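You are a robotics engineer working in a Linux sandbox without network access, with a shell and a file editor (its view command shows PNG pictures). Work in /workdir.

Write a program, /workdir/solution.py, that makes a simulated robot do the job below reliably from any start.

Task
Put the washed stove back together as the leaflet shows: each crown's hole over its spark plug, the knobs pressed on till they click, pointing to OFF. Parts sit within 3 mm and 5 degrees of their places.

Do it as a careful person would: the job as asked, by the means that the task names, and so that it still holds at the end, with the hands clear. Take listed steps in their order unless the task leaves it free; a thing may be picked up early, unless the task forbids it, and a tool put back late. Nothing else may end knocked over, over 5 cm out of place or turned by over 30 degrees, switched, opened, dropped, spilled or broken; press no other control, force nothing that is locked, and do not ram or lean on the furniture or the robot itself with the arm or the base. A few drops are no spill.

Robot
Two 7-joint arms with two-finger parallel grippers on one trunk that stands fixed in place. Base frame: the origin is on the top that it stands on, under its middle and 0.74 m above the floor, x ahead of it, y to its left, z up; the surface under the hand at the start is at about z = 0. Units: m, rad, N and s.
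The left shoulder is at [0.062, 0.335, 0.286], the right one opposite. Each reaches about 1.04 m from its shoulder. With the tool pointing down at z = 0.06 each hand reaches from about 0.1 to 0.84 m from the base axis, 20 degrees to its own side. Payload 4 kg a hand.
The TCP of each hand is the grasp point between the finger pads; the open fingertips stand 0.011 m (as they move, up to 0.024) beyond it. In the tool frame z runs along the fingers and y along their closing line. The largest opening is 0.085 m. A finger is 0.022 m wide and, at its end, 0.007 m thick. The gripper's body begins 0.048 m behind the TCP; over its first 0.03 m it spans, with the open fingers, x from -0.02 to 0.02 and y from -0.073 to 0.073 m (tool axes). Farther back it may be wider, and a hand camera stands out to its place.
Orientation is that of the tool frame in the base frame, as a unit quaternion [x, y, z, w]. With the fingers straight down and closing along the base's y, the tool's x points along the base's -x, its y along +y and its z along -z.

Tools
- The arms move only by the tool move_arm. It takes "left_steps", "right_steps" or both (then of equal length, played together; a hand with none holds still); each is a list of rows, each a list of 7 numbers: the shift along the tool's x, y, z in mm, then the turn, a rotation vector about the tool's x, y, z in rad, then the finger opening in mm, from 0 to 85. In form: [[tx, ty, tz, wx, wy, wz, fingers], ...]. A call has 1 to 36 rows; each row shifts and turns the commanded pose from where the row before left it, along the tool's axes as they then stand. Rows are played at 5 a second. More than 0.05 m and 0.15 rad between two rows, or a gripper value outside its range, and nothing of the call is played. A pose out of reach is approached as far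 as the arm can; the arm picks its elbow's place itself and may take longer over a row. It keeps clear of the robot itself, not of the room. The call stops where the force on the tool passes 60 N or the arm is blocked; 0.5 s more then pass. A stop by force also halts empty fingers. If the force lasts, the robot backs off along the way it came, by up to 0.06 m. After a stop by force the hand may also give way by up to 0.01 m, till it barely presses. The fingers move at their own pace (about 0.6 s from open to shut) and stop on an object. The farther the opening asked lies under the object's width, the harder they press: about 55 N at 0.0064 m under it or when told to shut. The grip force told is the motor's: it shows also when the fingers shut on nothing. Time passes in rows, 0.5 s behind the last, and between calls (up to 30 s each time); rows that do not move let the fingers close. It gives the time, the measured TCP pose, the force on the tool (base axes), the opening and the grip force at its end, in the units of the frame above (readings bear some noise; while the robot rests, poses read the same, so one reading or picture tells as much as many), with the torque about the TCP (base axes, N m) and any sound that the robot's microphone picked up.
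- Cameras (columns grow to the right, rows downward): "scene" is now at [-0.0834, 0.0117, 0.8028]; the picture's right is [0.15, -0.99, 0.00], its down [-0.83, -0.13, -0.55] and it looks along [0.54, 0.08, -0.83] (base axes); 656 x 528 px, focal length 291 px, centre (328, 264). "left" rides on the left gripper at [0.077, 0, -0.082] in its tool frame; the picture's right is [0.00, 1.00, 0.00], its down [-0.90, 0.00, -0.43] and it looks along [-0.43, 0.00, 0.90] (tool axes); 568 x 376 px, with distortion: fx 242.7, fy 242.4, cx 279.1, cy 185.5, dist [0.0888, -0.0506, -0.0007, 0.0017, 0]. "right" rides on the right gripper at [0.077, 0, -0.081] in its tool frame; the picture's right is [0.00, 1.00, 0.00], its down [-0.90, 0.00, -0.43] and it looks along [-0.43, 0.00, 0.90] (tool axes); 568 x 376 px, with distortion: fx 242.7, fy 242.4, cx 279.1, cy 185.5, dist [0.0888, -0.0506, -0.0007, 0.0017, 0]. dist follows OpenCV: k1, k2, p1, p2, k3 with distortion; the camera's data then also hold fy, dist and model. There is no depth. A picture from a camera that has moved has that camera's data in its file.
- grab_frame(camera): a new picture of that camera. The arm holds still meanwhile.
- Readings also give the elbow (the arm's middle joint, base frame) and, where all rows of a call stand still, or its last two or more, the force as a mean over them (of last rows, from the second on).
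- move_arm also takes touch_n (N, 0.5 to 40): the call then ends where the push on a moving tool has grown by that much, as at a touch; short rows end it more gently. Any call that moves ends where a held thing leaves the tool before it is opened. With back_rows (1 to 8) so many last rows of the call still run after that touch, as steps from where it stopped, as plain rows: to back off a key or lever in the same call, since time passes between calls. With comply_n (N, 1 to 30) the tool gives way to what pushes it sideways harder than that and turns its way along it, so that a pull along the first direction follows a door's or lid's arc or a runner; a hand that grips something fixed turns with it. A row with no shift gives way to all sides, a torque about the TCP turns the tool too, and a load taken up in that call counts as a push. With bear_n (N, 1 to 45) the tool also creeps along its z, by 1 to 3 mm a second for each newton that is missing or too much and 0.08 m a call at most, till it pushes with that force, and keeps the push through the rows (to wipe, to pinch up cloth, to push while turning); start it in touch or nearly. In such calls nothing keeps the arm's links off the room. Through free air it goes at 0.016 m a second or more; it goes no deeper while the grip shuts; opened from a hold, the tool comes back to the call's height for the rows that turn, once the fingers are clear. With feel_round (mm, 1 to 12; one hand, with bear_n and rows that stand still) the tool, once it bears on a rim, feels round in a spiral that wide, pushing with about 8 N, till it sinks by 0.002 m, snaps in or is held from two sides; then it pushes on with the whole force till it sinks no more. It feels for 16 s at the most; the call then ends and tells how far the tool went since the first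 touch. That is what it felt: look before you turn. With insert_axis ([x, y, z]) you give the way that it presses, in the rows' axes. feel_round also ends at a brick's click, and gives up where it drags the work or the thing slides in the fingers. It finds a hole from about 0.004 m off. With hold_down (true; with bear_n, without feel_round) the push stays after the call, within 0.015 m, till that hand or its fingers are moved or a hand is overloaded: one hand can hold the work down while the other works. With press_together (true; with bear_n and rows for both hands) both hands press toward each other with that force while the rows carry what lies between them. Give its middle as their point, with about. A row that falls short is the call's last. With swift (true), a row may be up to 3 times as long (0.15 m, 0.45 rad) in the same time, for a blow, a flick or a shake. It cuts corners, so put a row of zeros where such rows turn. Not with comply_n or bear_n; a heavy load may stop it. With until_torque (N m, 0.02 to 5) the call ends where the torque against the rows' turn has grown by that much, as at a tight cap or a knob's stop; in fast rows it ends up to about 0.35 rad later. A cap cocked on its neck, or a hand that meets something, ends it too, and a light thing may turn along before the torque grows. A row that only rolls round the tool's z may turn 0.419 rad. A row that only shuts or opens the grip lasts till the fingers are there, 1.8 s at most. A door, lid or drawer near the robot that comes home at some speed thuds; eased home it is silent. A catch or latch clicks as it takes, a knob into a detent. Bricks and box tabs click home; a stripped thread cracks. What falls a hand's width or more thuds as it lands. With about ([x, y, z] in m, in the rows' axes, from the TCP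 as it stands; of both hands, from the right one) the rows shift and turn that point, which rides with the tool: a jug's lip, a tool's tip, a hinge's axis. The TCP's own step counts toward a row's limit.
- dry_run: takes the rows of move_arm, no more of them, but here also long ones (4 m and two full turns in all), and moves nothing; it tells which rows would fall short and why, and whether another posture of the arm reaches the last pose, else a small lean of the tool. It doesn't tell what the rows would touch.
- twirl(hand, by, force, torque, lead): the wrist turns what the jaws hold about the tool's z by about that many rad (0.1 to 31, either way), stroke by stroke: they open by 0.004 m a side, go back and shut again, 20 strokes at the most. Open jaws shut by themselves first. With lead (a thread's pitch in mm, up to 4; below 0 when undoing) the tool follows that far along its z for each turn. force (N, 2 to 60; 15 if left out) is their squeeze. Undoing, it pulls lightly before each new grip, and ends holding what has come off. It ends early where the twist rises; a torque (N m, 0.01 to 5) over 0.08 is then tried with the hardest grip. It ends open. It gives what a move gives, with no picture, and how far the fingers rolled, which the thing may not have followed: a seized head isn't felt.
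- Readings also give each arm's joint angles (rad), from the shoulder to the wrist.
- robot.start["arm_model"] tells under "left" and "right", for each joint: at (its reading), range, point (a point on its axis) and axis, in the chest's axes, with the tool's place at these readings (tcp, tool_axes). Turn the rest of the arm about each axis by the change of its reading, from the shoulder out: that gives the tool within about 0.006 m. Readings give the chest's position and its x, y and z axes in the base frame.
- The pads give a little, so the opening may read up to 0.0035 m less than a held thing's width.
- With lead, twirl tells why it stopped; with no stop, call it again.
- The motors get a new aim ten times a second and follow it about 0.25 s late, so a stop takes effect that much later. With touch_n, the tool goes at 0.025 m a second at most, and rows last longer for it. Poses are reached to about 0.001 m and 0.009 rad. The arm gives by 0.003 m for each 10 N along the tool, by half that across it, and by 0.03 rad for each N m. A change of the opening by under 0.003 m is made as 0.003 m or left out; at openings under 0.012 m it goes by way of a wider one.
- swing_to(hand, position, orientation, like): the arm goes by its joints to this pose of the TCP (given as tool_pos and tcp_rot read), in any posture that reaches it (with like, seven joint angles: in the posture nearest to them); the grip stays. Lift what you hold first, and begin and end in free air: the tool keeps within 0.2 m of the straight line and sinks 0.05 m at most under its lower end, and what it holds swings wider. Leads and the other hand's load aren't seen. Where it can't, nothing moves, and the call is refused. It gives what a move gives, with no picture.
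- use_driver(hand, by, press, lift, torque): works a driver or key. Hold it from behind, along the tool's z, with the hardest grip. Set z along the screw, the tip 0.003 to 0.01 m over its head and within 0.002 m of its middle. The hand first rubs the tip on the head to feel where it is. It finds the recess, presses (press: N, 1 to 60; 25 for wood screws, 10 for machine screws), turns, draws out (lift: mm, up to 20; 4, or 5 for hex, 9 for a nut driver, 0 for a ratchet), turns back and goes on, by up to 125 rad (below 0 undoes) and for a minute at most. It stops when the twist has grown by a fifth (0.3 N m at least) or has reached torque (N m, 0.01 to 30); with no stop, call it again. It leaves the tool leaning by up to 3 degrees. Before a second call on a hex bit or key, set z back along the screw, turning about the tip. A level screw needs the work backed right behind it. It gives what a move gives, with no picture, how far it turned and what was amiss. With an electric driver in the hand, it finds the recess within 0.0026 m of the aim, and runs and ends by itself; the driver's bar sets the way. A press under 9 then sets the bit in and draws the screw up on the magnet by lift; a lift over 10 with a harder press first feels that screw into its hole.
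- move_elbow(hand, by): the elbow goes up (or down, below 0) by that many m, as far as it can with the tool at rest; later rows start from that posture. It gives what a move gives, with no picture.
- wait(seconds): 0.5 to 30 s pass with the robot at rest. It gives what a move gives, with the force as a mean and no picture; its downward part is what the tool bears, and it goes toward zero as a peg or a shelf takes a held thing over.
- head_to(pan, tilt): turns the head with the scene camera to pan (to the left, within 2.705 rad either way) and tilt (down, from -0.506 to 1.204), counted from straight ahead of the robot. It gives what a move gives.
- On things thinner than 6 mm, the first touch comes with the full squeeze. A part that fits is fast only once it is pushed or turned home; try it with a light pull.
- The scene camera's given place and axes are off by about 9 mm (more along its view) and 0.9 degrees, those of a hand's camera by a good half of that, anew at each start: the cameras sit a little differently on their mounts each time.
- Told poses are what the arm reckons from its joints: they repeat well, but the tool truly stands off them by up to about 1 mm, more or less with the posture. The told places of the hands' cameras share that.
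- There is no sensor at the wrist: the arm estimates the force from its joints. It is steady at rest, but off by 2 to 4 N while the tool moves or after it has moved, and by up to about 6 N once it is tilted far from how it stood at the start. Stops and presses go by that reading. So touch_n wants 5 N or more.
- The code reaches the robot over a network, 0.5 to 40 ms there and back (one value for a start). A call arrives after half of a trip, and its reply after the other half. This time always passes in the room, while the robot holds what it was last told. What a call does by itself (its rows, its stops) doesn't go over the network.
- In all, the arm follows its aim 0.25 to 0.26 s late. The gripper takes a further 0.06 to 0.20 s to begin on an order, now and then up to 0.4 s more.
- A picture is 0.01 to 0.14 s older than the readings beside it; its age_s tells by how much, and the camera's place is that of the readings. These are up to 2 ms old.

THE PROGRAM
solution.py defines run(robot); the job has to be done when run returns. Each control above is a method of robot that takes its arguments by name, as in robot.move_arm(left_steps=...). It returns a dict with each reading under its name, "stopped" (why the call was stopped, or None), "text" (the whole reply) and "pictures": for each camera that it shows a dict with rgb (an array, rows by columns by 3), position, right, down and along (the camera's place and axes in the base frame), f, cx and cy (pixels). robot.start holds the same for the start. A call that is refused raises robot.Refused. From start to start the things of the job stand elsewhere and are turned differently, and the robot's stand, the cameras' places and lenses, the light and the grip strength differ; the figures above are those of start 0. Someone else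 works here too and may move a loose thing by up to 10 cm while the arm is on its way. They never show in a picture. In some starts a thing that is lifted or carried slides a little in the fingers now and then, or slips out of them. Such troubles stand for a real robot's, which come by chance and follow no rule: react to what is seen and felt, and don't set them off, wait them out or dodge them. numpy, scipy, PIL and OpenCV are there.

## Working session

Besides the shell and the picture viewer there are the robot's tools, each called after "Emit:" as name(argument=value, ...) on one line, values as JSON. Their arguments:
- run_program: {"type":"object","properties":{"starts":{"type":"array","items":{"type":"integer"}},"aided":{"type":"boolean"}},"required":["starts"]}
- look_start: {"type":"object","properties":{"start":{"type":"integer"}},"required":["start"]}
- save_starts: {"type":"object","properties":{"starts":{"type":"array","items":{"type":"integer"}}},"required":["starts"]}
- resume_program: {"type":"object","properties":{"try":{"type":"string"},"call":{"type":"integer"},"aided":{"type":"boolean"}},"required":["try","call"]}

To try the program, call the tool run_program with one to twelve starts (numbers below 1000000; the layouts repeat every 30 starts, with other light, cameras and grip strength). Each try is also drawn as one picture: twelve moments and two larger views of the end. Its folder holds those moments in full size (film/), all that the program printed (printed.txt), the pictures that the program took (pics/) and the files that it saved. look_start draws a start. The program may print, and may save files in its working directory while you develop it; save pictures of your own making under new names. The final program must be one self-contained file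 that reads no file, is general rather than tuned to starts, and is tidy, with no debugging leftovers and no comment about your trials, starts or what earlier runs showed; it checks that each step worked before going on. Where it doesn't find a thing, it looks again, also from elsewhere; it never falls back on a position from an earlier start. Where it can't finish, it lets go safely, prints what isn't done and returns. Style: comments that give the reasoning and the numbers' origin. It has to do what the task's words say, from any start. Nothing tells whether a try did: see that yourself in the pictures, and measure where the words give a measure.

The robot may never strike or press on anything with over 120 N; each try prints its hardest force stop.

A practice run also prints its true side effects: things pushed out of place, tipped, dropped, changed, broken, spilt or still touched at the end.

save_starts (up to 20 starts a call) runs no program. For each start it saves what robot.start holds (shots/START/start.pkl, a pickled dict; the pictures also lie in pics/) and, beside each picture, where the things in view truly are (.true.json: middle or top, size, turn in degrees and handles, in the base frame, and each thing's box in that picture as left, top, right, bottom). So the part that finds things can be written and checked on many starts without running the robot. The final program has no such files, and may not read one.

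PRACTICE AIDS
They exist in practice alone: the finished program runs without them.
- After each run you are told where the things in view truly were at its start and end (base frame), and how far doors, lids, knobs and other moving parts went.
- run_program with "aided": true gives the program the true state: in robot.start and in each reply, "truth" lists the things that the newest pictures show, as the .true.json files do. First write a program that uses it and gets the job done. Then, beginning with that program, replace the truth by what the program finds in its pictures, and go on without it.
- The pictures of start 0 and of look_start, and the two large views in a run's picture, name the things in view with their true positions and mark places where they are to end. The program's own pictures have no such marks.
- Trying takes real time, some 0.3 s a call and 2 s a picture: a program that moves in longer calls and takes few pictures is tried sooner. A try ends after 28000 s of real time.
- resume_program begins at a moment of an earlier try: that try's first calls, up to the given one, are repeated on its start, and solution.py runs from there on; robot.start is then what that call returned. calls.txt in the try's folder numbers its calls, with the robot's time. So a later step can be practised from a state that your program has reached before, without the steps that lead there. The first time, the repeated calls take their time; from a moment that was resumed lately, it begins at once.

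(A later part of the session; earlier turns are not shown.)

```bash
cd /workdir; cat src/d_parts* src/e_find*
```

```text
# ------------------------------------------------------------------------ the stove and its parts
#
# All sizes were measured by triangulation from close pictures. A part's frame has its origin
# under its middle and z up; x points to a crown's hole, along a trivet's prong, or the way a
# knob points. The stove's frame has its origin on the top plate under the small burner, with x
# to its back, which is also where OFF is.

PLATE_HEIGHT = 64.7
MAT_HEIGHT, RAIL_HEIGHT = 8.0, 17.0     # the mats, and the rails and stands on them
STEM_X, DOT_X = -128.0, -101.5

Burner = namedtuple("Burner", "y bowl cup_outer cup_inner plug_angle")
BURNERS = {"large": Burner(132.0, 64.9, 22.4, 18.1, -50 * DEG),
           "small": Burner(0.0, 39.8, 14.4, 10.1, 40 * DEG),
           "medium": Burner(-121.0, 51.9, 17.4, 13.0, -20 * DEG)}

# A way to hold a part: the point between the pads, the angles about z that the tool's x may
# have, the width there, how far the tips should reach past that point, and the lowest height
# on the part that they may come to. `cost` ranks the less firm grips behind the others.
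Grip = namedtuple("Grip", "point angles width depth lowest cost")
ANY_ANGLE = np.arange(24) * 15 * DEG


@dataclass(eq=False)
class Kind:
    name: str
    shape: Shape            # for measuring
    radius: float
    height: float
    circles: list           # (radius, height, +1 if dark inside): what the search looks for first
    grips: list
    period: float           # the turn after which it is the same again; 0 if it is round
    seat: float = 0.0       # its height over the top plate when it is in place
    rough: Shape = None     # for telling it from afar, where `shape` is too fine for that
    pitch: float = 0.0      # the turn after which it only looks nearly the same
    hover: float = 30.0     # from this high over its seat it touches nothing, even if it has slid


def make_stove():
    shape = Shape()
    for burner in BURNERS.values():
        bowl, cup = burner.bowl, (0, burner.y, 17.3)
        shape.turned([(0, 0), (bowl, 0), (bowl, 2.8), (0, 9)], 80, Y * burner.y)
        shape.circle(burner.cup_inner, cup, 24)
        shape.circle(burner.cup_outer, cup, 24, bright_outside=False)
        shape.circle(1.7, (DOT_X, burner.y, 0), 16, COLOURED_INSIDE)
        shape.post(3.1, 11, np.array([STEM_X, burner.y, 3]), COLOURED_INSIDE)
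    return Kind("stove", shape, 205, 25, [(BURNERS["small"].bowl, 2, 1)], [], 2 * np.pi)


def make_crown(size, radius, top, teeth, frame_radius, bore, tube_top=None):
    """Teeth round the rim, two lugs, and two bars that frame the hole for the spark plug."""
    shape, outer, pitch = Shape(), radius - 1.3, 2 * np.pi / teeth
    for tooth in range(2, teeth - 1):
        for side in (-1, 1):
            shape.stroke((outer - 3.5, -side, top), (outer - 0.5, -side, top), -side * Y,
                         (tooth + side / 2) * pitch)
        if abs(abs(wrap(tooth * pitch)) - 120 * DEG) * outer > 3.5:
            shape.stroke((outer - 4, -1, top), (outer - 4, 1, top), X, tooth * pitch)
    for sign, side in itertools.product((-1, 1), repeat=2):
        shape.stroke((outer - 10, side * 1.5, top), (outer - 4, side * 1.5, top), -side * Y,
                     sign * 120 * DEG, 1.0)
        shape.stroke((frame_radius, side * 0.7, top), (outer - 2 - 2 * side * sign, side * 0.7, top),
                     -side * Y, sign * np.arcsin(5.7 / outer), 1.0)
    mouth = Z * (tube_top or top - 2)
    shape.circle(bore, mouth, 24)
    shape.fill([(0, 0), (bore + 5, 0), (radius, top - 12), (radius, top), (0, top)])
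    rough = Shape().circle(outer + 0.2, Z * top, 48, COLOUR).circle(bore, mouth, 20)
    if tube_top:    # too wide for the fingers, so it is held by the tube in its middle
        shape.fill([(0, top), (13, top), (13, tube_top), (0, tube_top)])
        grip = Grip((0, 0, tube_top - 6), ANY_ANGLE, 26.5, 5, tube_top - 12, 0)
    else:
        grip = Grip((0, 0, top - 8), ANY_ANGLE, 2 * radius, 6, 4, 0)
    return Kind(size + " crown", shape, radius, tube_top or top, [(outer, top, 1)], [grip],
                2 * np.pi, 8.3, rough, pitch)


def make_ring():
    """Only its top face is used: its walls mirror whatever it lies on."""
    shape = Shape().circle(53, Z * 6, 72, EITHER).circle(32.8, Z * 6, 48, EITHER, False)
    shape.fill([(33, 1), (53, 1), (53, 6), (33, 6)])
    grips = [Grip((0, side * 42.5, 4), [0], 21.1, 4, -1, 0) for side in (-1, 1)]
    return Kind("ring", shape, 53, 8, [(53, 6, 1), (32.8, 6, -1)], grips, 0, 28)


def make_cap(size, radius, seat):
    shape = Shape().turned([(0, 1.2), (radius, 1.2), (radius - 0.5, 4.9), (0, 6.5)], 48)
    grip = Grip((0, 0, 3), [0], 2 * radius, 5, -4.5, 0)
    return Kind(size + " cap", shape, radius, 6.5, [(radius, 3, 1)], [grip], 0, seat)


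def make_trivet(size, radius, tip):
    """A ring with four prongs; it is held by a prong's bar, with the camera over its middle."""
    shape = Shape().turned([(radius - 6.7, 0), (radius + 0.2, 0), (radius + 0.2, 7.3),
                            (radius - 6.7, 7.3)], 72)
    bend, corner = (radius - 7.6, 47), (radius, 54.3)
    leg = [(radius - 6.5, 7.3), (radius, 7.3), corner, bend]
    bar = [(tip + 4, 49.3), bend, corner, (radius - 3.7, 58), (tip, 58), (tip, 53.5)]
    grips = []
    for angle in np.arange(4) * np.pi / 2:
        shape.slab(leg, 6.9, angle, 4).slab(bar, 6.9, angle, 4)
        point = turn(Z * angle) @ (tip + 17, 0, 53)
        grips += [Grip(point, [angle + np.pi], 6.9, 11, 35, 0), Grip(point, [angle], 6.9, 11, 35, 2)]
    return Kind(size + " trivet", shape, radius, 58, [(radius, 4, 1), (radius - 7, 4, -1)], grips,
                np.pi / 2, 1.3, hover=45)


def make_knob():
    """A disc with a fin on it; the white stripe on the fin is its pointer."""
    shape = Shape().turned([(0, 0), (18.1, 0), (18.1, 8.2), (0, 8.2)], 36)
    shape.slab([(-17.4, 8.2), (17.4, 8.2), (16.9, 25.5), (15.6, 26.8), (-15.6, 26.8), (-16.9, 25.5)],
               11.0)
    for side in (-1, 1):
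        shape.stroke((3, side * 1.2, 26.8), (15.5, side * 1.2, 26.8), -side * Y)
        shape.stroke((9.25 + side * 6.25, -1.2, 26.8), (9.25 + side * 6.25, 1.2, 26.8), -side * X)
    grips = [Grip((0, 0, 18), [0, np.pi], 12.5, 8, 9.5, 0),
             Grip((0, 0, 18), [-np.pi / 2, np.pi / 2], 34, 8, 9.5, 1.5)]
    return Kind("knob", shape, 18, 27, [(18, 6, 1)], grips, 2 * np.pi, 3.3, pitch=np.pi)


STOVE = make_stove()
CROWNS = {"large": make_crown("large", 50, 21.7, 58, 32, 7.4, tube_top=38),
          "small": make_crown("small", 23.6, 21.7, 26, 9.7, 4.6),
          "medium": make_crown("medium", 27.5, 23.7, 32, 11.5, 5.7)}
RING = make_ring()
CAPS = {"large": make_cap("centre", 16.6, 44.3),
        "small": make_cap("small", 27, 28.3),
        "medium": make_cap("medium", 30, 30.3)}
TRIVETS = {"large": make_trivet("large", 73, 27),
           "small": make_trivet("small", 48, 17),
           "medium": make_trivet("medium", 60, 22)}
KNOB = make_knob()
KINDS = [*CROWNS.values(), RING, *CAPS.values(), *TRIVETS.values(), KNOB]


# ------------------------------------------------------------------------------- finding things

Sighting = namedtuple("Sighting", "kind pose score view")

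SURE = 0.6      # a true match scores 0.7 to 0.95; a wrong shape on a part stays under this


def slide(view, shape, start, spread):
    """Slides a pose level, by up to `spread` px, to where its edges run with the picture's."""
    index, pixels, normals, _ = view.edges(shape, start)
    if len(index) < 12:
        return 0.0, start
    line = np.arange(-spread, spread + 0.1, max(1.0, spread / 5))
    shifts = np.array(list(itertools.product(line, line)))
    rises = view.read(view.slopes, pixels[:, None] + shifts)
    wanted = (shape.mix[index, :, None] * normals[:, None]).reshape(-1, 4, 1)
    agreement = (rises @ wanted).clip(0, 1).mean(0)[:, 0]
    best = np.argmax(agreement)
    middle = carry(start, shape.points[index].mean(0))
    moved = view.lift(view.project(middle) + shifts[best], middle[2])
    return agreement[best], pose(moved - middle) @ start


def match(view, shape, starts, belief, spread=4, tries=1):
    """The best fit from the few most promising of many starting poses."""
    ranked = sorted((slide(view, shape, start, spread) for start in starts), key=lambda r: -r[0])
    fits = [Fit(shape, [view], start, belief, reaches=(4, 3, 2, 2)) for _, start in ranked[:tries]]
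    return max(fits, key=lambda fit: fit.score)


def evidence(views, shape, at):
    """How many of a shape's edge points lie on an edge just as it stands, less those that don't."""
    total = 0.0
    for view in views:
        index, pixels, normals, _ = view.edges(shape, at)
        found, contrast = view.steps(shape.mix[index], pixels, normals, 1.5)
        total += ((contrast / Fit.FAINT / 2).clip(0, 1) * np.exp(-(found + Fit.BLEED) ** 2) - 0.5).sum()
    return total


def true_turn(views, kind, at):
    """Of the turns in which a crown or a knob looks nearly alike, the right one and its lead."""
    options = [at @ spin(Z, angle) for angle in np.arange(0, 2 * np.pi - 1e-3, kind.pitch)]
    marks = np.array([evidence(views, kind.shape, option) for option in options])
    second, best = np.argsort(marks)[-2:]
    return options[best], marks[best] - marks[second]


def circle_peaks(view, kinds, floor, around, reach):
    """For each kind, the places on a level floor where the picture shows circles of its size."""
    eye = view.pose[:3, 3]
    cell = float(np.clip((eye[2] - floor) / 250, 1.0, 1.7))
    line = np.arange(-reach, reach, cell, dtype=np.float32)
    plan = np.stack(np.meshgrid(line + around[0], line + around[1], [floor]), -1)[:, :, 0]
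    pixels = view.project(plan)
    # Beyond 60 degrees from the vertical, a part hides too much of itself.
    shown = view.read(view.hidden, pixels, cv2.INTER_NEAREST) == 0
    shown &= np.hypot(plan[..., 0] - eye[0], plan[..., 1] - eye[1]) < 1.75 * (eye[2] - floor)
    left, top, width, height = cv2.boundingRect(shown.astype(np.uint8))
    if min(width, height) < 20:
        return []
    box = np.s_[top:top + height, left:left + width]
    rises = slopes(view.read(view.layers, pixels[box])) * shown[box][..., None]
    dark, bare = rises[..., :2] + 0.3 * rises[..., 2:], rises[..., 2:] + 0.3 * rises[..., :2]
    peaks = []
    for kind in kinds:
        grow = (eye[2] - floor) / (eye[2] - floor - kind.circles[0][1])
        size = int(kind.circles[0][0] * grow / cell) + 5
        across = np.stack(np.meshgrid(*[np.arange(-size, size + 1.0)] * 2), -1)
        band = sum(sign * np.exp(-((np.linalg.norm(across, axis=2) - radius * grow / cell) / 1.5) ** 2)
                   for radius, _, sign in kind.circles)
        kernel = (unit(across) * band[..., None] / abs(band).sum()).astype(np.float32)
        field = bare if kind.rough else dark
        votes = sum(cv2.filter2D(field[..., i], -1, kernel[..., i], borderType=cv2.BORDER_CONSTANT)
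                    for i in (0, 1))
        for _ in range(6 if kind is KNOB else 2):
            _, vote, _, (column, row) = cv2.minMaxLoc(votes)
            if vote < 0.22:
                break
            cv2.circle(votes, (column, row), int(0.8 * size), 0, -1)
            place = plan[box][row, column].astype(float)
            place[:2] = eye[:2] + (place[:2] - eye[:2]) / grow
            peaks.append((kind, place))
    return peaks


def judged(view, kind, fit):
    score = fit.score * min(1, fit.count / 30)
    return Sighting(kind, fit.pose, score - (doubt(view, kind, fit.pose) if score > 0.5 else 0), view)


def confirm(view, kind, at):
    """Looks for a part just where it is thought to be."""
    return judged(view, kind, Fit(kind.rough or kind.shape, [view], at, firmness(3, (2, 2, 8))))


def recognise(view, kind, place):
    """Fits a kind at a place, whichever way it is turned, and tipped if it may be on an edge."""
    shape = kind.rough or kind.shape
    angles = [0] if kind.rough or not kind.period else np.arange(0, kind.period, 15 * DEG)
    starts = [pose(place, turn(Z * angle)) for angle in angles]
    fit = match(view, shape, starts, firmness((10, 10, 4), (2, 2, 20)), tries=min(2, len(starts)))
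    # One side on a mat's edge tips a part by about that edge's height over its width.
    if 0.3 < fit.score < 0.85:
        slant = np.arctan(MAT_HEIGHT / (1.25 * kind.radius))
        starts = [nudge(start, np.r_[0, 0, 0, axis * slant])
                  for start in (starts[::2] if kind is KNOB else [levelled(fit.pose)])
                  for axis in rim(1, 0, 6)]
        tipped = match(view, shape, starts, firmness((10, 10, 4), (8, 8, 20)), tries=3)
        if tipped.score > fit.score + (0.12 if kind.rough else 0.05):
            fit = tipped
    return judged(view, kind, fit)


def shade(view, kind, at):
    """How bright most of a part is against the brighter things round it."""
    body = view.silhouette(kind.shape.solids, at)
    inside, around = (view.grey[(mask > 0) & (view.hidden == 0)] for mask in
                      (body, cv2.dilate(body, np.ones((15, 15), np.uint8)) - body))
    if min(len(inside), len(around)) < 10:
        return 0.0
    return float(np.median(inside) / (np.percentile(around, 75) + 1))


def doubt(view, kind, at):
    """What speaks against a sighting though its edges fit.

    A wrong size fits only at a height where nothing lies. Crowns are bare metal, and all else
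    is black.
    """
    low, high = (0, RAIL_HEIGHT) if at[2, 3] < 45 else (PLATE_HEIGHT, PLATE_HEIGHT + 50)
    misplaced = max(low - 3 - at[2, 3], at[2, 3] - high - 2, 0)
    miscoloured = max((0.45 - shade(view, kind, at)) * (1 if kind.rough else -1), 0)
    return 0.03 * misplaced + min(miscoloured, 0.2)


def scan(view, kinds, floors, around, reach):
    """The parts that a view shows. Edges that a surer one explains don't count for another."""
    found = [recognise(view, kind, place)
             for floor in floors for kind, place in circle_peaks(view, kinds, floor, around, reach)]
    kept, rest = [], view
    for sighting in sorted(found, key=lambda s: -s.score - s.kind.radius / 1000):
        if sighting.score > 0.5 and confirm(rest, sighting.kind, sighting.pose).score > 0.5:
            kept.append(sighting)
            rest = rest.without((sighting.kind.shape.solids, sighting.pose))
    return kept


def measure(kind, views, start):
    """A part's pose from close views. It is taken to lie level unless it clearly doesn't."""
    free = firmness((6, 6, 3), (8, 8, 10))
    fit = Fit(kind.rough or kind.shape, views, start, free)
    if kind.rough:
        starts = [fit.pose @ spin(Z, kind.pitch * share) for share in (0, 0.25, 0.5, 0.75)]
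        fit = max((Fit(kind.shape, views, at, free, reaches=(2, 2, 2)) for at in starts),
                  key=lambda fit: fit.score)
    start = true_turn(views, kind, fit.pose)[0] if kind.pitch else fit.pose
    fit = Fit(kind.shape, views, start, free, reaches=(2, 2))
    level = Fit(kind.shape, views, levelled(fit.pose), firmness((6, 6, 3), (0.05, 0.05, 10)),
                reaches=(2, 2, 2))
    return level if tilt(fit.pose) < 2.5 * DEG or level.score > fit.score - 0.01 else fit


def find_stove(view):
    best = None
    for _, place in circle_peaks(view, [STOVE], PLATE_HEIGHT, view.pose[:2, 3], 400):
        starts = [pose(place, turn(Z * angle * DEG)) for angle in range(-24, 25, 3)]
        fit = match(view, STOVE.shape, starts, firmness(20, 3), spread=8)
        fit = Fit(STOVE.shape, [view], fit.pose, firmness(20, 3))
        if fit.score > SURE and fit.count > 150 and (best is None or fit.score > best.score):
            best = fit
    return best


def calibrate(sights):
    """A camera's error on its mount and the stove's pose, from (view, fit) pairs of the stove.

    Seen from different sides, the stove stays in one place only with the right mount. Each view
    counts by how firmly it holds the stove, less the arm's own error of 0.3 mm and 0.06 degrees.
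    """
    flat = levelled(sights[0][1].pose)
    flat[2, 3] = PLATE_HEIGHT
    slack = np.linalg.inv(firmness(0.3, 0.06))
    terms = [(view.told, inverse(view.pose) @ fit.pose,
              np.linalg.cholesky(np.linalg.inv(np.linalg.inv(fit.weight) + slack)).T)
             for view, fit in sights]
    # The mounts are off by some 6 mm and 0.6 degrees; the stove stands level on the table.
    spread = np.r_[6, 6, 6, [0.6 * DEG] * 3, 100, 100, 0.4, 0.15 * DEG, 0.15 * DEG, 1]

    def misses(steps):
        mount, stove = nudge(np.eye(4), steps[:6]), nudge(flat, steps[6:])
        return np.concatenate([steps / spread] + [root @ offset(told @ mount @ seen, stove)
                                                  for told, seen, root in terms])

    steps = least_squares(misses, np.zeros(12), x_scale=spread).x
    return nudge(np.eye(4), steps[:6]), nudge(flat, steps[6:])
```

```bash
cd /workdir; cat src/f_arm* src/g_plan* src/h_scene*
```

```text
# ------------------------------------------------------------------------------------ the arms

DOWN = np.diag([-1.0, 1.0, -1.0])   # the tool's axes when it points straight down at heading 0
OPEN = 85.0
UPPER_ARM, FOREARM, WRIST = 420.5, 314.5, 309.5     # from joint to joint, by the arm's model
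SHOULDER = np.array([62.0, 335.0, 286.0])
MISSED = np.repeat([6.0, 3 * DEG], 3)               # well over what a move is normally off by


class Setback(Exception):
    """Something did not go as planned; the step has to be begun again with a fresh look."""


def raised(at, by):
    return pose(Z * by) @ at


class Arm:
    """One arm with its hand camera.

    Every call starts from the measured pose. That way nothing is left over from a call that was
    stopped or that crept, where the commanded pose is not known.
    """

    def __init__(self, robot, name, side):
        self.robot, self.name, self.side = robot, name, side
        self.shoulder = SHOULDER * (1, side, 1)
        self.opening, self.mount_error, self.clicked = OPEN, np.eye(4), False
        self._read(robot.start)
        self.mount = inverse(self.tool) @ camera_pose(robot.start["pictures"][name])
        # Out to its own side, where it is in the way of neither the other arm nor the stove.
        self.rest = self.tool_at([side * 0.8, 360, 230, 0, 0, 0])
        # The middle lines of the head's mast and of the other arm, which mirrors this one at rest.
        self.neighbours = np.vstack([np.linspace((0, 0, 0), (0, 0, 800), 20),
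                                     self.links(self.rest) * (1, -1, 1),
                                     np.linspace(self.shoulder * (1, -1, 0), self.shoulder * (1, -1, 1), 8)])

    def _read(self, reply):
        axes = Rotation.from_quat(reply[self.name + "_tcp_rot"]).as_matrix()
        self.tool = pose(np.array(reply[self.name + "_tool_pos"]) * 1000, axes)
        self.width = reply[self.name + "_gripper_width"] * 1000
        self.elbow_height = reply[self.name + "_elbow"][2] * 1000

    def stance(self, tool):
        """A tool pose as the arm has to take it.

        That is the wrist's bearing and level distance from the shoulder, the TCP's height, and
        the tool's lean (2 numbers) and roll against that bearing. At roll 0 the camera is on
        the outer side, and the last joint is in the middle of its range.
        """
        out = tool[:3, 3] - WRIST * tool[:3, 2] - self.shoulder
        bearing = np.arctan2(out[1], out[0])
        hand = pose(axes=turn(-Z * bearing) @ tool[:3, :3] @ DOWN)
        return np.r_[bearing, np.hypot(*out[:2]), tool[2, 3], lean_of(hand[:3, 2])[:2],
                     wrap(heading(hand) - np.pi)]

    def tool_at(self, stance):
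        bearing, reach, height, *lean, roll = stance
        axes = turn(Z * bearing) @ turn((*lean, 0)) @ turn(Z * (roll + np.pi)) @ DOWN
        place = self.shoulder + turn(Z * bearing) @ X * reach + WRIST * axes[:, 2]
        return pose((*place[:2], height), axes)

    def elbow_up(self, tool):
        """The wrist's place and the elbow's highest place for it, both from the shoulder."""
        wrist = tool[:3, 3] - WRIST * tool[:3, 2] - self.shoulder
        span = np.linalg.norm(wrist)
        along = (span ** 2 + UPPER_ARM ** 2 - FOREARM ** 2) / (2 * span)
        upward = unit(Z - wrist * wrist[2] / span ** 2)
        return wrist, wrist / span * along + upward * np.sqrt(max(UPPER_ARM ** 2 - along ** 2, 0))

    def links(self, tool):
        """Points along the arm's middle line, from the shoulder to the gripper's housing."""
        wrist, elbow = self.elbow_up(tool)
        joints = [0 * wrist, elbow, wrist, wrist + tool[:3, 2] * (WRIST - 75)]
        return self.shoulder + np.linspace(joints[:-1], joints[1:], 8).reshape(-1, 3)

    def strain(self, tool):
        """How awkward it is to work at a pose and 70 mm over it; infinite if out of reach.

        The elbow's range keeps the wrist between 252 and 730 mm from the shoulder, the last
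        joint ends at 175 degrees, the links are 92 mm thick, and a wrist that is nearly straight
        has to spin for every move.
        """
        _, reach, _, _, _, roll = self.stance(tool)
        wrist, elbow = self.elbow_up(tool)
        near, far = np.hypot(reach, max(wrist[2], 0)), np.hypot(reach, wrist[2] + 70)
        if near < 257 or far > 715 or abs(roll) > 145 * DEG:
            return np.inf
        room = cdist(self.links(tool), self.neighbours).min()
        if room < 140:
            return np.inf
        inward = np.cross(unit(wrist - elbow), tool[:3, 2]) @ unit(np.cross(Z, wrist))
        return ((roll / (90 * DEG)) ** 2 + max(270 - near, 0) / 8 + max(far - 620, 0) / 40
                + max(190 - room, 0) / 15 + max(0.15 - inward, 0) * 10)

    def aimed(self, point, distance, lean_out=0, lean_aside=0, roll=0):
        """The tool pose from which the camera looks at a point; angles in degrees."""
        bearing = np.arctan2(*(point - self.shoulder)[1::-1])
        tool = self.tool_at([bearing, 0, 0, lean_aside * DEG, lean_out * DEG, roll * DEG])
        return pose(point - carry(tool @ self.mount, Z * distance)) @ tool

    def route(self, stops, step, swing):
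        """Poses through the stops, at most `step` mm and `swing` rad apart.

        They run evenly in the stance, so they pass round the arm's foot and never carry the
        last joint over its end.
        """
        poses = []
        for start, end in zip(stops, stops[1:]):
            first, last = self.stance(start), self.stance(end)
            probe = [self.tool_at(stance) for stance in np.linspace(first, last, 9)]
            moves = np.array([offset(b, a) for a, b in zip(probe, probe[1:])]).reshape(-1, 2, 3)
            count = int(8 * (np.linalg.norm(moves, axis=2) / (step, swing)).max()) + 1
            poses += [self.tool_at(stance) for stance in np.linspace(first, last, count + 1)[1:]]
        return poses

    def _rows(self, poses):
        moves = [inverse(a) @ b for a, b in zip([self.tool, *poses], poses)]
        return [[*map(float, move[:3, 3]), *map(float, rotvec(move)), float(self.opening)]
                for move in moves]

    def can_reach(self, *stops):
        rows = self._rows(self.route([self.tool, *stops], 150, 0.6))
        reply = self.robot.dry_run(**{self.name + "_steps": rows[:36]})
        return "fall short" not in reply["text"]

    def play(self, poses, **options):
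        """Goes through the poses, one a row, and gives the last reply."""
        rows = self._rows(poses)
        for first in range(0, len(rows), 36):
            reply = self.robot.move_arm(**{self.name + "_steps": rows[first:first + 36]}, **options)
            self._read(reply)
            self.clicked |= "snap" in reply["text"] or "click" in reply["text"]
            if "left the tool" in reply["text"]:
                raise Setback("it slipped out of the fingers")
            if reply["stopped"] or "out of reach" in reply["text"]:
                break
        return reply

    def glide(self, *stops, step=45, swing=0.14):
        """Moves through free air; a last row at rest lets the arm settle for a picture."""
        reply = self.play(self.route([self.tool, *stops], step, swing) + [stops[-1]])
        if reply["stopped"] or np.linalg.norm(offset(self.tool, stops[-1]) / MISSED) > 1:
            raise Setback(f"the {self.name} arm fell short")

    def feel(self, stops, step, force):
        """Moves slowly through the stops until the hand touches; tells whether it did."""
        return bool(self.play(self.route([self.tool, *stops], step, 0.03), touch_n=force)["stopped"])

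    def press(self, force, **options):
        """Pushes straight down, however the hand leans."""
        down = (-Z @ self.tool[:3, :3]).tolist()
        self.play([self.tool] * 10, bear_n=force, insert_axis=down, **options)

    def grip(self, opening):
        self.opening = opening
        self.play([self.tool] * 2)

    def lift_elbow(self):
        """The elbow swings out near a joint's end and stays there, so it is put up again."""
        sunk = self.shoulder[2] + self.elbow_up(self.tool)[1][2] - self.elbow_height
        if sunk > 35:
            self._read(self.robot.move_elbow(hand=self.name, by=round(sunk / 1000, 3)))

    def unwind(self):
        """Goes to rest by its joints, into the plain posture that `stance` takes for granted.

        Such a swing may stray by 200 mm and sink by 50, so it is made well above the leaflet.
        """
        lift = max(400 - self.tool[2, 3], 0)
        self.play([raised(self.tool, by) for by in np.linspace(0, lift, int(lift / 45) + 2)[1:]])
        high = raised(self.rest, 130)
        try:
            self._read(self.robot.swing_to(
                hand=self.name, position=(high[:3, 3] / 1000).tolist(),
                orientation=Rotation.from_matrix(high[:3, :3]).as_quat().tolist(),
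                like=[-0.5, 0.1, 0.0, 1.6, 0.0, 1.4, 0.0]))
        except self.robot.Refused:
            self.play(self.route([self.tool, high], 45, 0.14))

    def look(self):
        picture = self.robot.grab_frame(camera=self.name)["pictures"][self.name]
        self.tool = camera_pose(picture) @ inverse(self.mount)
        return View(picture, self.tool, self.width, self.mount_error)


# ------------------------------------------------------------------------------------- planning

# What stands round the stove, in its frame. The leaflet leans back from just behind the stove
# to the wall; it is taken a little too large, since it isn't placed alike every time.
STOVE_BODY = corners((-165, 100), (-200, 225), (-PLATE_HEIGHT, 0))
LEAFLET = [corners((105 + 10 * i, 370), (-215, 240), (-PLATE_HEIGHT, 19.3 * i - 50)) for i in range(15)]
WALL = corners((370, 900), (-1500, 1500), (-PLATE_HEIGHT, 900))
# The robot's own feet, in the base frame.
COLUMNS = [rim(50, 330, 16) + (x, y, 0) for x, y in ((60, 330), (0, 0), (60, -330))]
SPARE = 14.0            # how much wider than a part the fingers open for it


def cloud(solids):
    """The solids' corners, and points on the lines between them."""
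    points = [a + (b - a) * share
              for solid in solids for a, b in itertools.combinations(solid, 2)
              for share in np.linspace(0, 1, int(np.linalg.norm(b - a) / 12) + 2)]
    return np.unique(np.round(np.array(points) / 3), axis=0) * 3


@functools.cache
def hand_cloud(opening):
    """Points on the finger pads, and on the rest of the hand, in the tool frame."""
    fingers = finger_solids(opening)
    housing = corners((-38, 38), (-40, 40), (-150, -75))
    wrist = corners((-48, 80), (-50, 50), (-260, -150))
    camera = carry(pose((77, 0, -82), turn(Y * -0.445)), corners((-16, 16), (-16, 16), (-60, 3)))
    return cloud(fingers[:4]), cloud([*fingers[4:], housing, wrist, camera])


class Terrain:
    """How high things stand over the table, once grown by 3 mm to each side and once by 12."""

    CELL, CELLS, CORNER = 3.0, (700, 500), np.array([-450.0, -1050.0])

    def __init__(self, bodies):
        top = np.full(self.CELLS, -100, np.float32)
        solids = [carry(at, solid) for solids, at in bodies for solid in solids]
        for solid in sorted(solids, key=lambda solid: solid[:, 2].max()):
            cv2.fillConvexPoly(top, cv2.convexHull(self._cells(solid)), float(solid[:, 2].max()))
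        self.tops = np.dstack([cv2.dilate(top, cv2.getStructuringElement(cv2.MORPH_ELLIPSE, (n, n)))
                               for n in (3, 9)])

    def _cells(self, points):
        return ((points[:, :2] - self.CORNER) / self.CELL).round().astype(np.int32)

    def clearance(self, points, floor=-100):
        """How far the points could sink, by the close map and by the wide one."""
        columns, rows = self._cells(points).clip(0, np.array(self.CELLS[::-1]) - 1).T
        return (points[:, 2:] - np.maximum(self.tops[rows, columns], floor)).min(0)


# A hold is a grip with the tool's pose in the part's frame. A goal is a pose to bring a part to,
# with the place on the stove that it fills, or None if it is only put down to be taken anew.
Hold = namedtuple("Hold", "tool width pitch cost")
Goal = namedtuple("Goal", "pose place cost")
Plan = namedtuple("Plan", "cost arm hold start goal")


def holds(kind, on_stand):
    """Each grip, with the hand upright or leaning about its closing line.

    Near an arm's foot only a leaning hand reaches down. Its pads still lie flat on the part,
    but one corner hangs lower, so the part is taken nearer to that corner.
    """
    for grip, degrees in itertools.product(kind.grips, range(-40, 41, 8)):
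        pitch, aside = degrees * DEG, np.clip(degrees / 5, -6, 6)
        room = grip.point[2] - max(grip.lowest, -np.inf if on_stand else 0.8)
        depth = min(grip.depth, (room - (11 - abs(aside)) * abs(np.sin(pitch))) / np.cos(pitch))
        between_pads = pose((-aside, 0, fingertip(grip.width) - depth))
        cost = grip.cost + (grip.depth - depth) / 3 + (degrees / 16) ** 2
        for angle in grip.angles if depth > -1 else []:
            axes = turn(Z * (angle + np.pi)) @ DOWN @ turn(Y * pitch)
            yield Hold(pose(grip.point, axes) @ inverse(between_pads), grip.width, degrees, cost)


def alike(at, period):
    """The poses in which a part with this period is the same as in `at`."""
    return [at @ spin(Z, angle) for angle in np.arange(0, 2 * np.pi - 1e-3, period or 15 * DEG)]


def effort(arm, hold, at, terrain, with_pads):
    """The cost of having the open hand on a part; infinite if it doesn't get there."""
    tool = at @ hold.tool
    cost = arm.strain(tool)
    if cost == np.inf:
        return cost
    pads, rest = hand_cloud(round(hold.width + SPARE))
    close, wide = terrain.clearance(carry(tool, rest), RAIL_HEIGHT)
    if with_pads:
        close, wide = np.minimum((close, wide), terrain.clearance(carry(tool, pads)))
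    return np.inf if close < 0 else cost + np.clip((5 - wide) / 3, 0, 3)


def plans(arms, kind, at, goals, terrain):
    """The ways to bring a part to one of the goals without letting go, the easiest first."""
    on_stand = MAT_HEIGHT + 4 < at[2, 3] < RAIL_HEIGHT + 3 and tilt(at) < 3 * DEG
    takes = []
    for hold, arm in itertools.product(holds(kind, on_stand), arms):
        costs = [(effort(arm, hold, start, terrain, True), start)
                 for start in ([at] if kind.period else alike(at, 0))]
        cost, start = min(costs, key=lambda entry: entry[0])
        takes.append(Plan(cost + hold.cost, arm, hold, start, None))
    found = []
    for take in sorted(takes, key=lambda take: take.cost)[:2500 // len(goals)]:
        # A leaning hand sees less of what it holds, and presses a knob on less straight.
        aiming = (3 if kind is KNOB else 0.7) * (take.hold.pitch / 16) ** 2
        for goal in goals if take.cost < np.inf else []:
            cost = effort(take.arm, take.hold, goal.pose, terrain, False) + goal.cost
            found.append(take._replace(cost=take.cost + cost + aiming * bool(goal.place), goal=goal))
    return sorted((plan for plan in found if plan.cost < np.inf), key=lambda plan: plan.cost)


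# ------------------------------------------------------------------------- what is known so far

Place = namedtuple("Place", "kind at")      # `at` is in the stove's frame


def leaflet_order():
    """The places to fill, step by step. Within a step, the order spares changes of arm."""
    def place(kind, size, angle=0.0, x=0.0):
        return Place(kind, pose((x, BURNERS[size].y, kind.seat), turn(Z * angle)))

    rightward, leftward = list(BURNERS), list(BURNERS)[::-1]
    return [*(place(CROWNS[size], size, BURNERS[size].plug_angle) for size in leftward),
            place(RING, "large"),
            *(place(CAPS[size], size) for size in rightward),
            *(place(TRIVETS[size], size, 45 * DEG) for size in leftward),
            *(place(KNOB, size, x=STEM_X) for size in rightward)]


class Scene:
    """The stove, the places on it that are filled, and where the loose parts were last seen."""

    def __init__(self, stove):
        self.stove = stove
        self.empty, self.filled, self.loose = leaflet_order(), [], []

    def fill(self, place):
        self.empty = [other for other in self.empty if other is not place]
        self.filled.append(place)

    def forget(self, part):
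        self.loose = [other for other in self.loose if other is not part]

    def known(self, kind):
        """The surest sightings of a kind, no more than there can be."""
        wanted = sum(place.kind is kind for place in self.empty)
        return sorted((s for s in self.loose if s.kind is kind), key=lambda s: -s.score)[:wanted]

    def fitted(self):
        return [(place.kind.shape.solids, self.stove @ place.at) for place in self.filled]

    def terrain(self, but=None):
        return Terrain([([STOVE_BODY, WALL, *LEAFLET, *STOVE.shape.solids], self.stove),
                        (COLUMNS, np.eye(4)), *self.fitted(),
                        *((s.kind.shape.solids, s.pose) for s in self.loose if s is not but)])

    def beside_stove(self, view):
        return view.without(([STOVE_BODY, np.vstack(LEAFLET)], self.stove), *self.fitted())

    def on_stove(self, view):
        return view.without(*self.fitted())

    def around(self, view, at):
        """What of a view can show a part that lies at this pose."""
        return self.on_stove(view) if at[2, 3] > 45 else self.beside_stove(view)

    def update(self, view, also_on_stove=False):
        """Checks the parts that a view should show, and looks in it for those that are missing.

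        A part that is still where it was keeps its name: one close view can't tell a small cap
        on its stand from a larger one lower down, but they don't agree between two views.
        """
        kept, seen = [], []
        for old in sorted(self.loose, key=lambda s: -s.score):
            rest = self.around(view, old.pose).without(*seen)
            if in_sight(self.around(view, old.pose), old):
                new = confirm(rest, old.kind, old.pose)
                if new.score < 0.5 or np.linalg.norm(offset(new.pose, old.pose)[:3]) > 8:
                    continue
                old = new._replace(score=max(new.score, old.score))
            kept.append(old)
            seen.append((old.kind.shape.solids, old.pose))
        self.loose = kept
        missing = [kind for kind in KINDS if sum(place.kind is kind for place in self.empty)
                   > sum(s.score > 0.75 for s in self.known(kind))]
        eye = view.pose[:3, 3]
        middle = view.lift(view.centre, 0)[:2]
        self.loose += scan(self.beside_stove(view).without(*seen), missing, (4, 14), middle,
                           1.2 * eye[2] + 50)
        if also_on_stove:
            self.loose += scan(self.on_stove(view).without(*seen), missing,
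                               PLATE_HEIGHT + np.array([2, 14, 27]), self.stove[:2, 3] - (30, 0), 260)

    def see_stove(self, view, *in_front):
        """Fits the stove anew, so that it shares this view's errors with what is in the hand."""
        rest = self.on_stove(view).without(*in_front)
        fit = Fit(STOVE.shape, [rest], self.stove, firmness((2, 2, 0.7), (0.2, 0.2, 0.6)))
        return fit


def in_sight(view, sighting):
    """Whether a view shows nearly all round a part, from near enough and steeply enough."""
    kind, sight_line = sighting.kind, view.pose[:3, 3] - sighting.pose[:3, 3]
    outline = carry(sighting.pose, rim(kind.radius, kind.circles[0][1], 16))
    return (view.shows(outline).mean() > 0.7 and unit(sight_line)[2] > 0.45
            and np.linalg.norm(sight_line) < 480)
```

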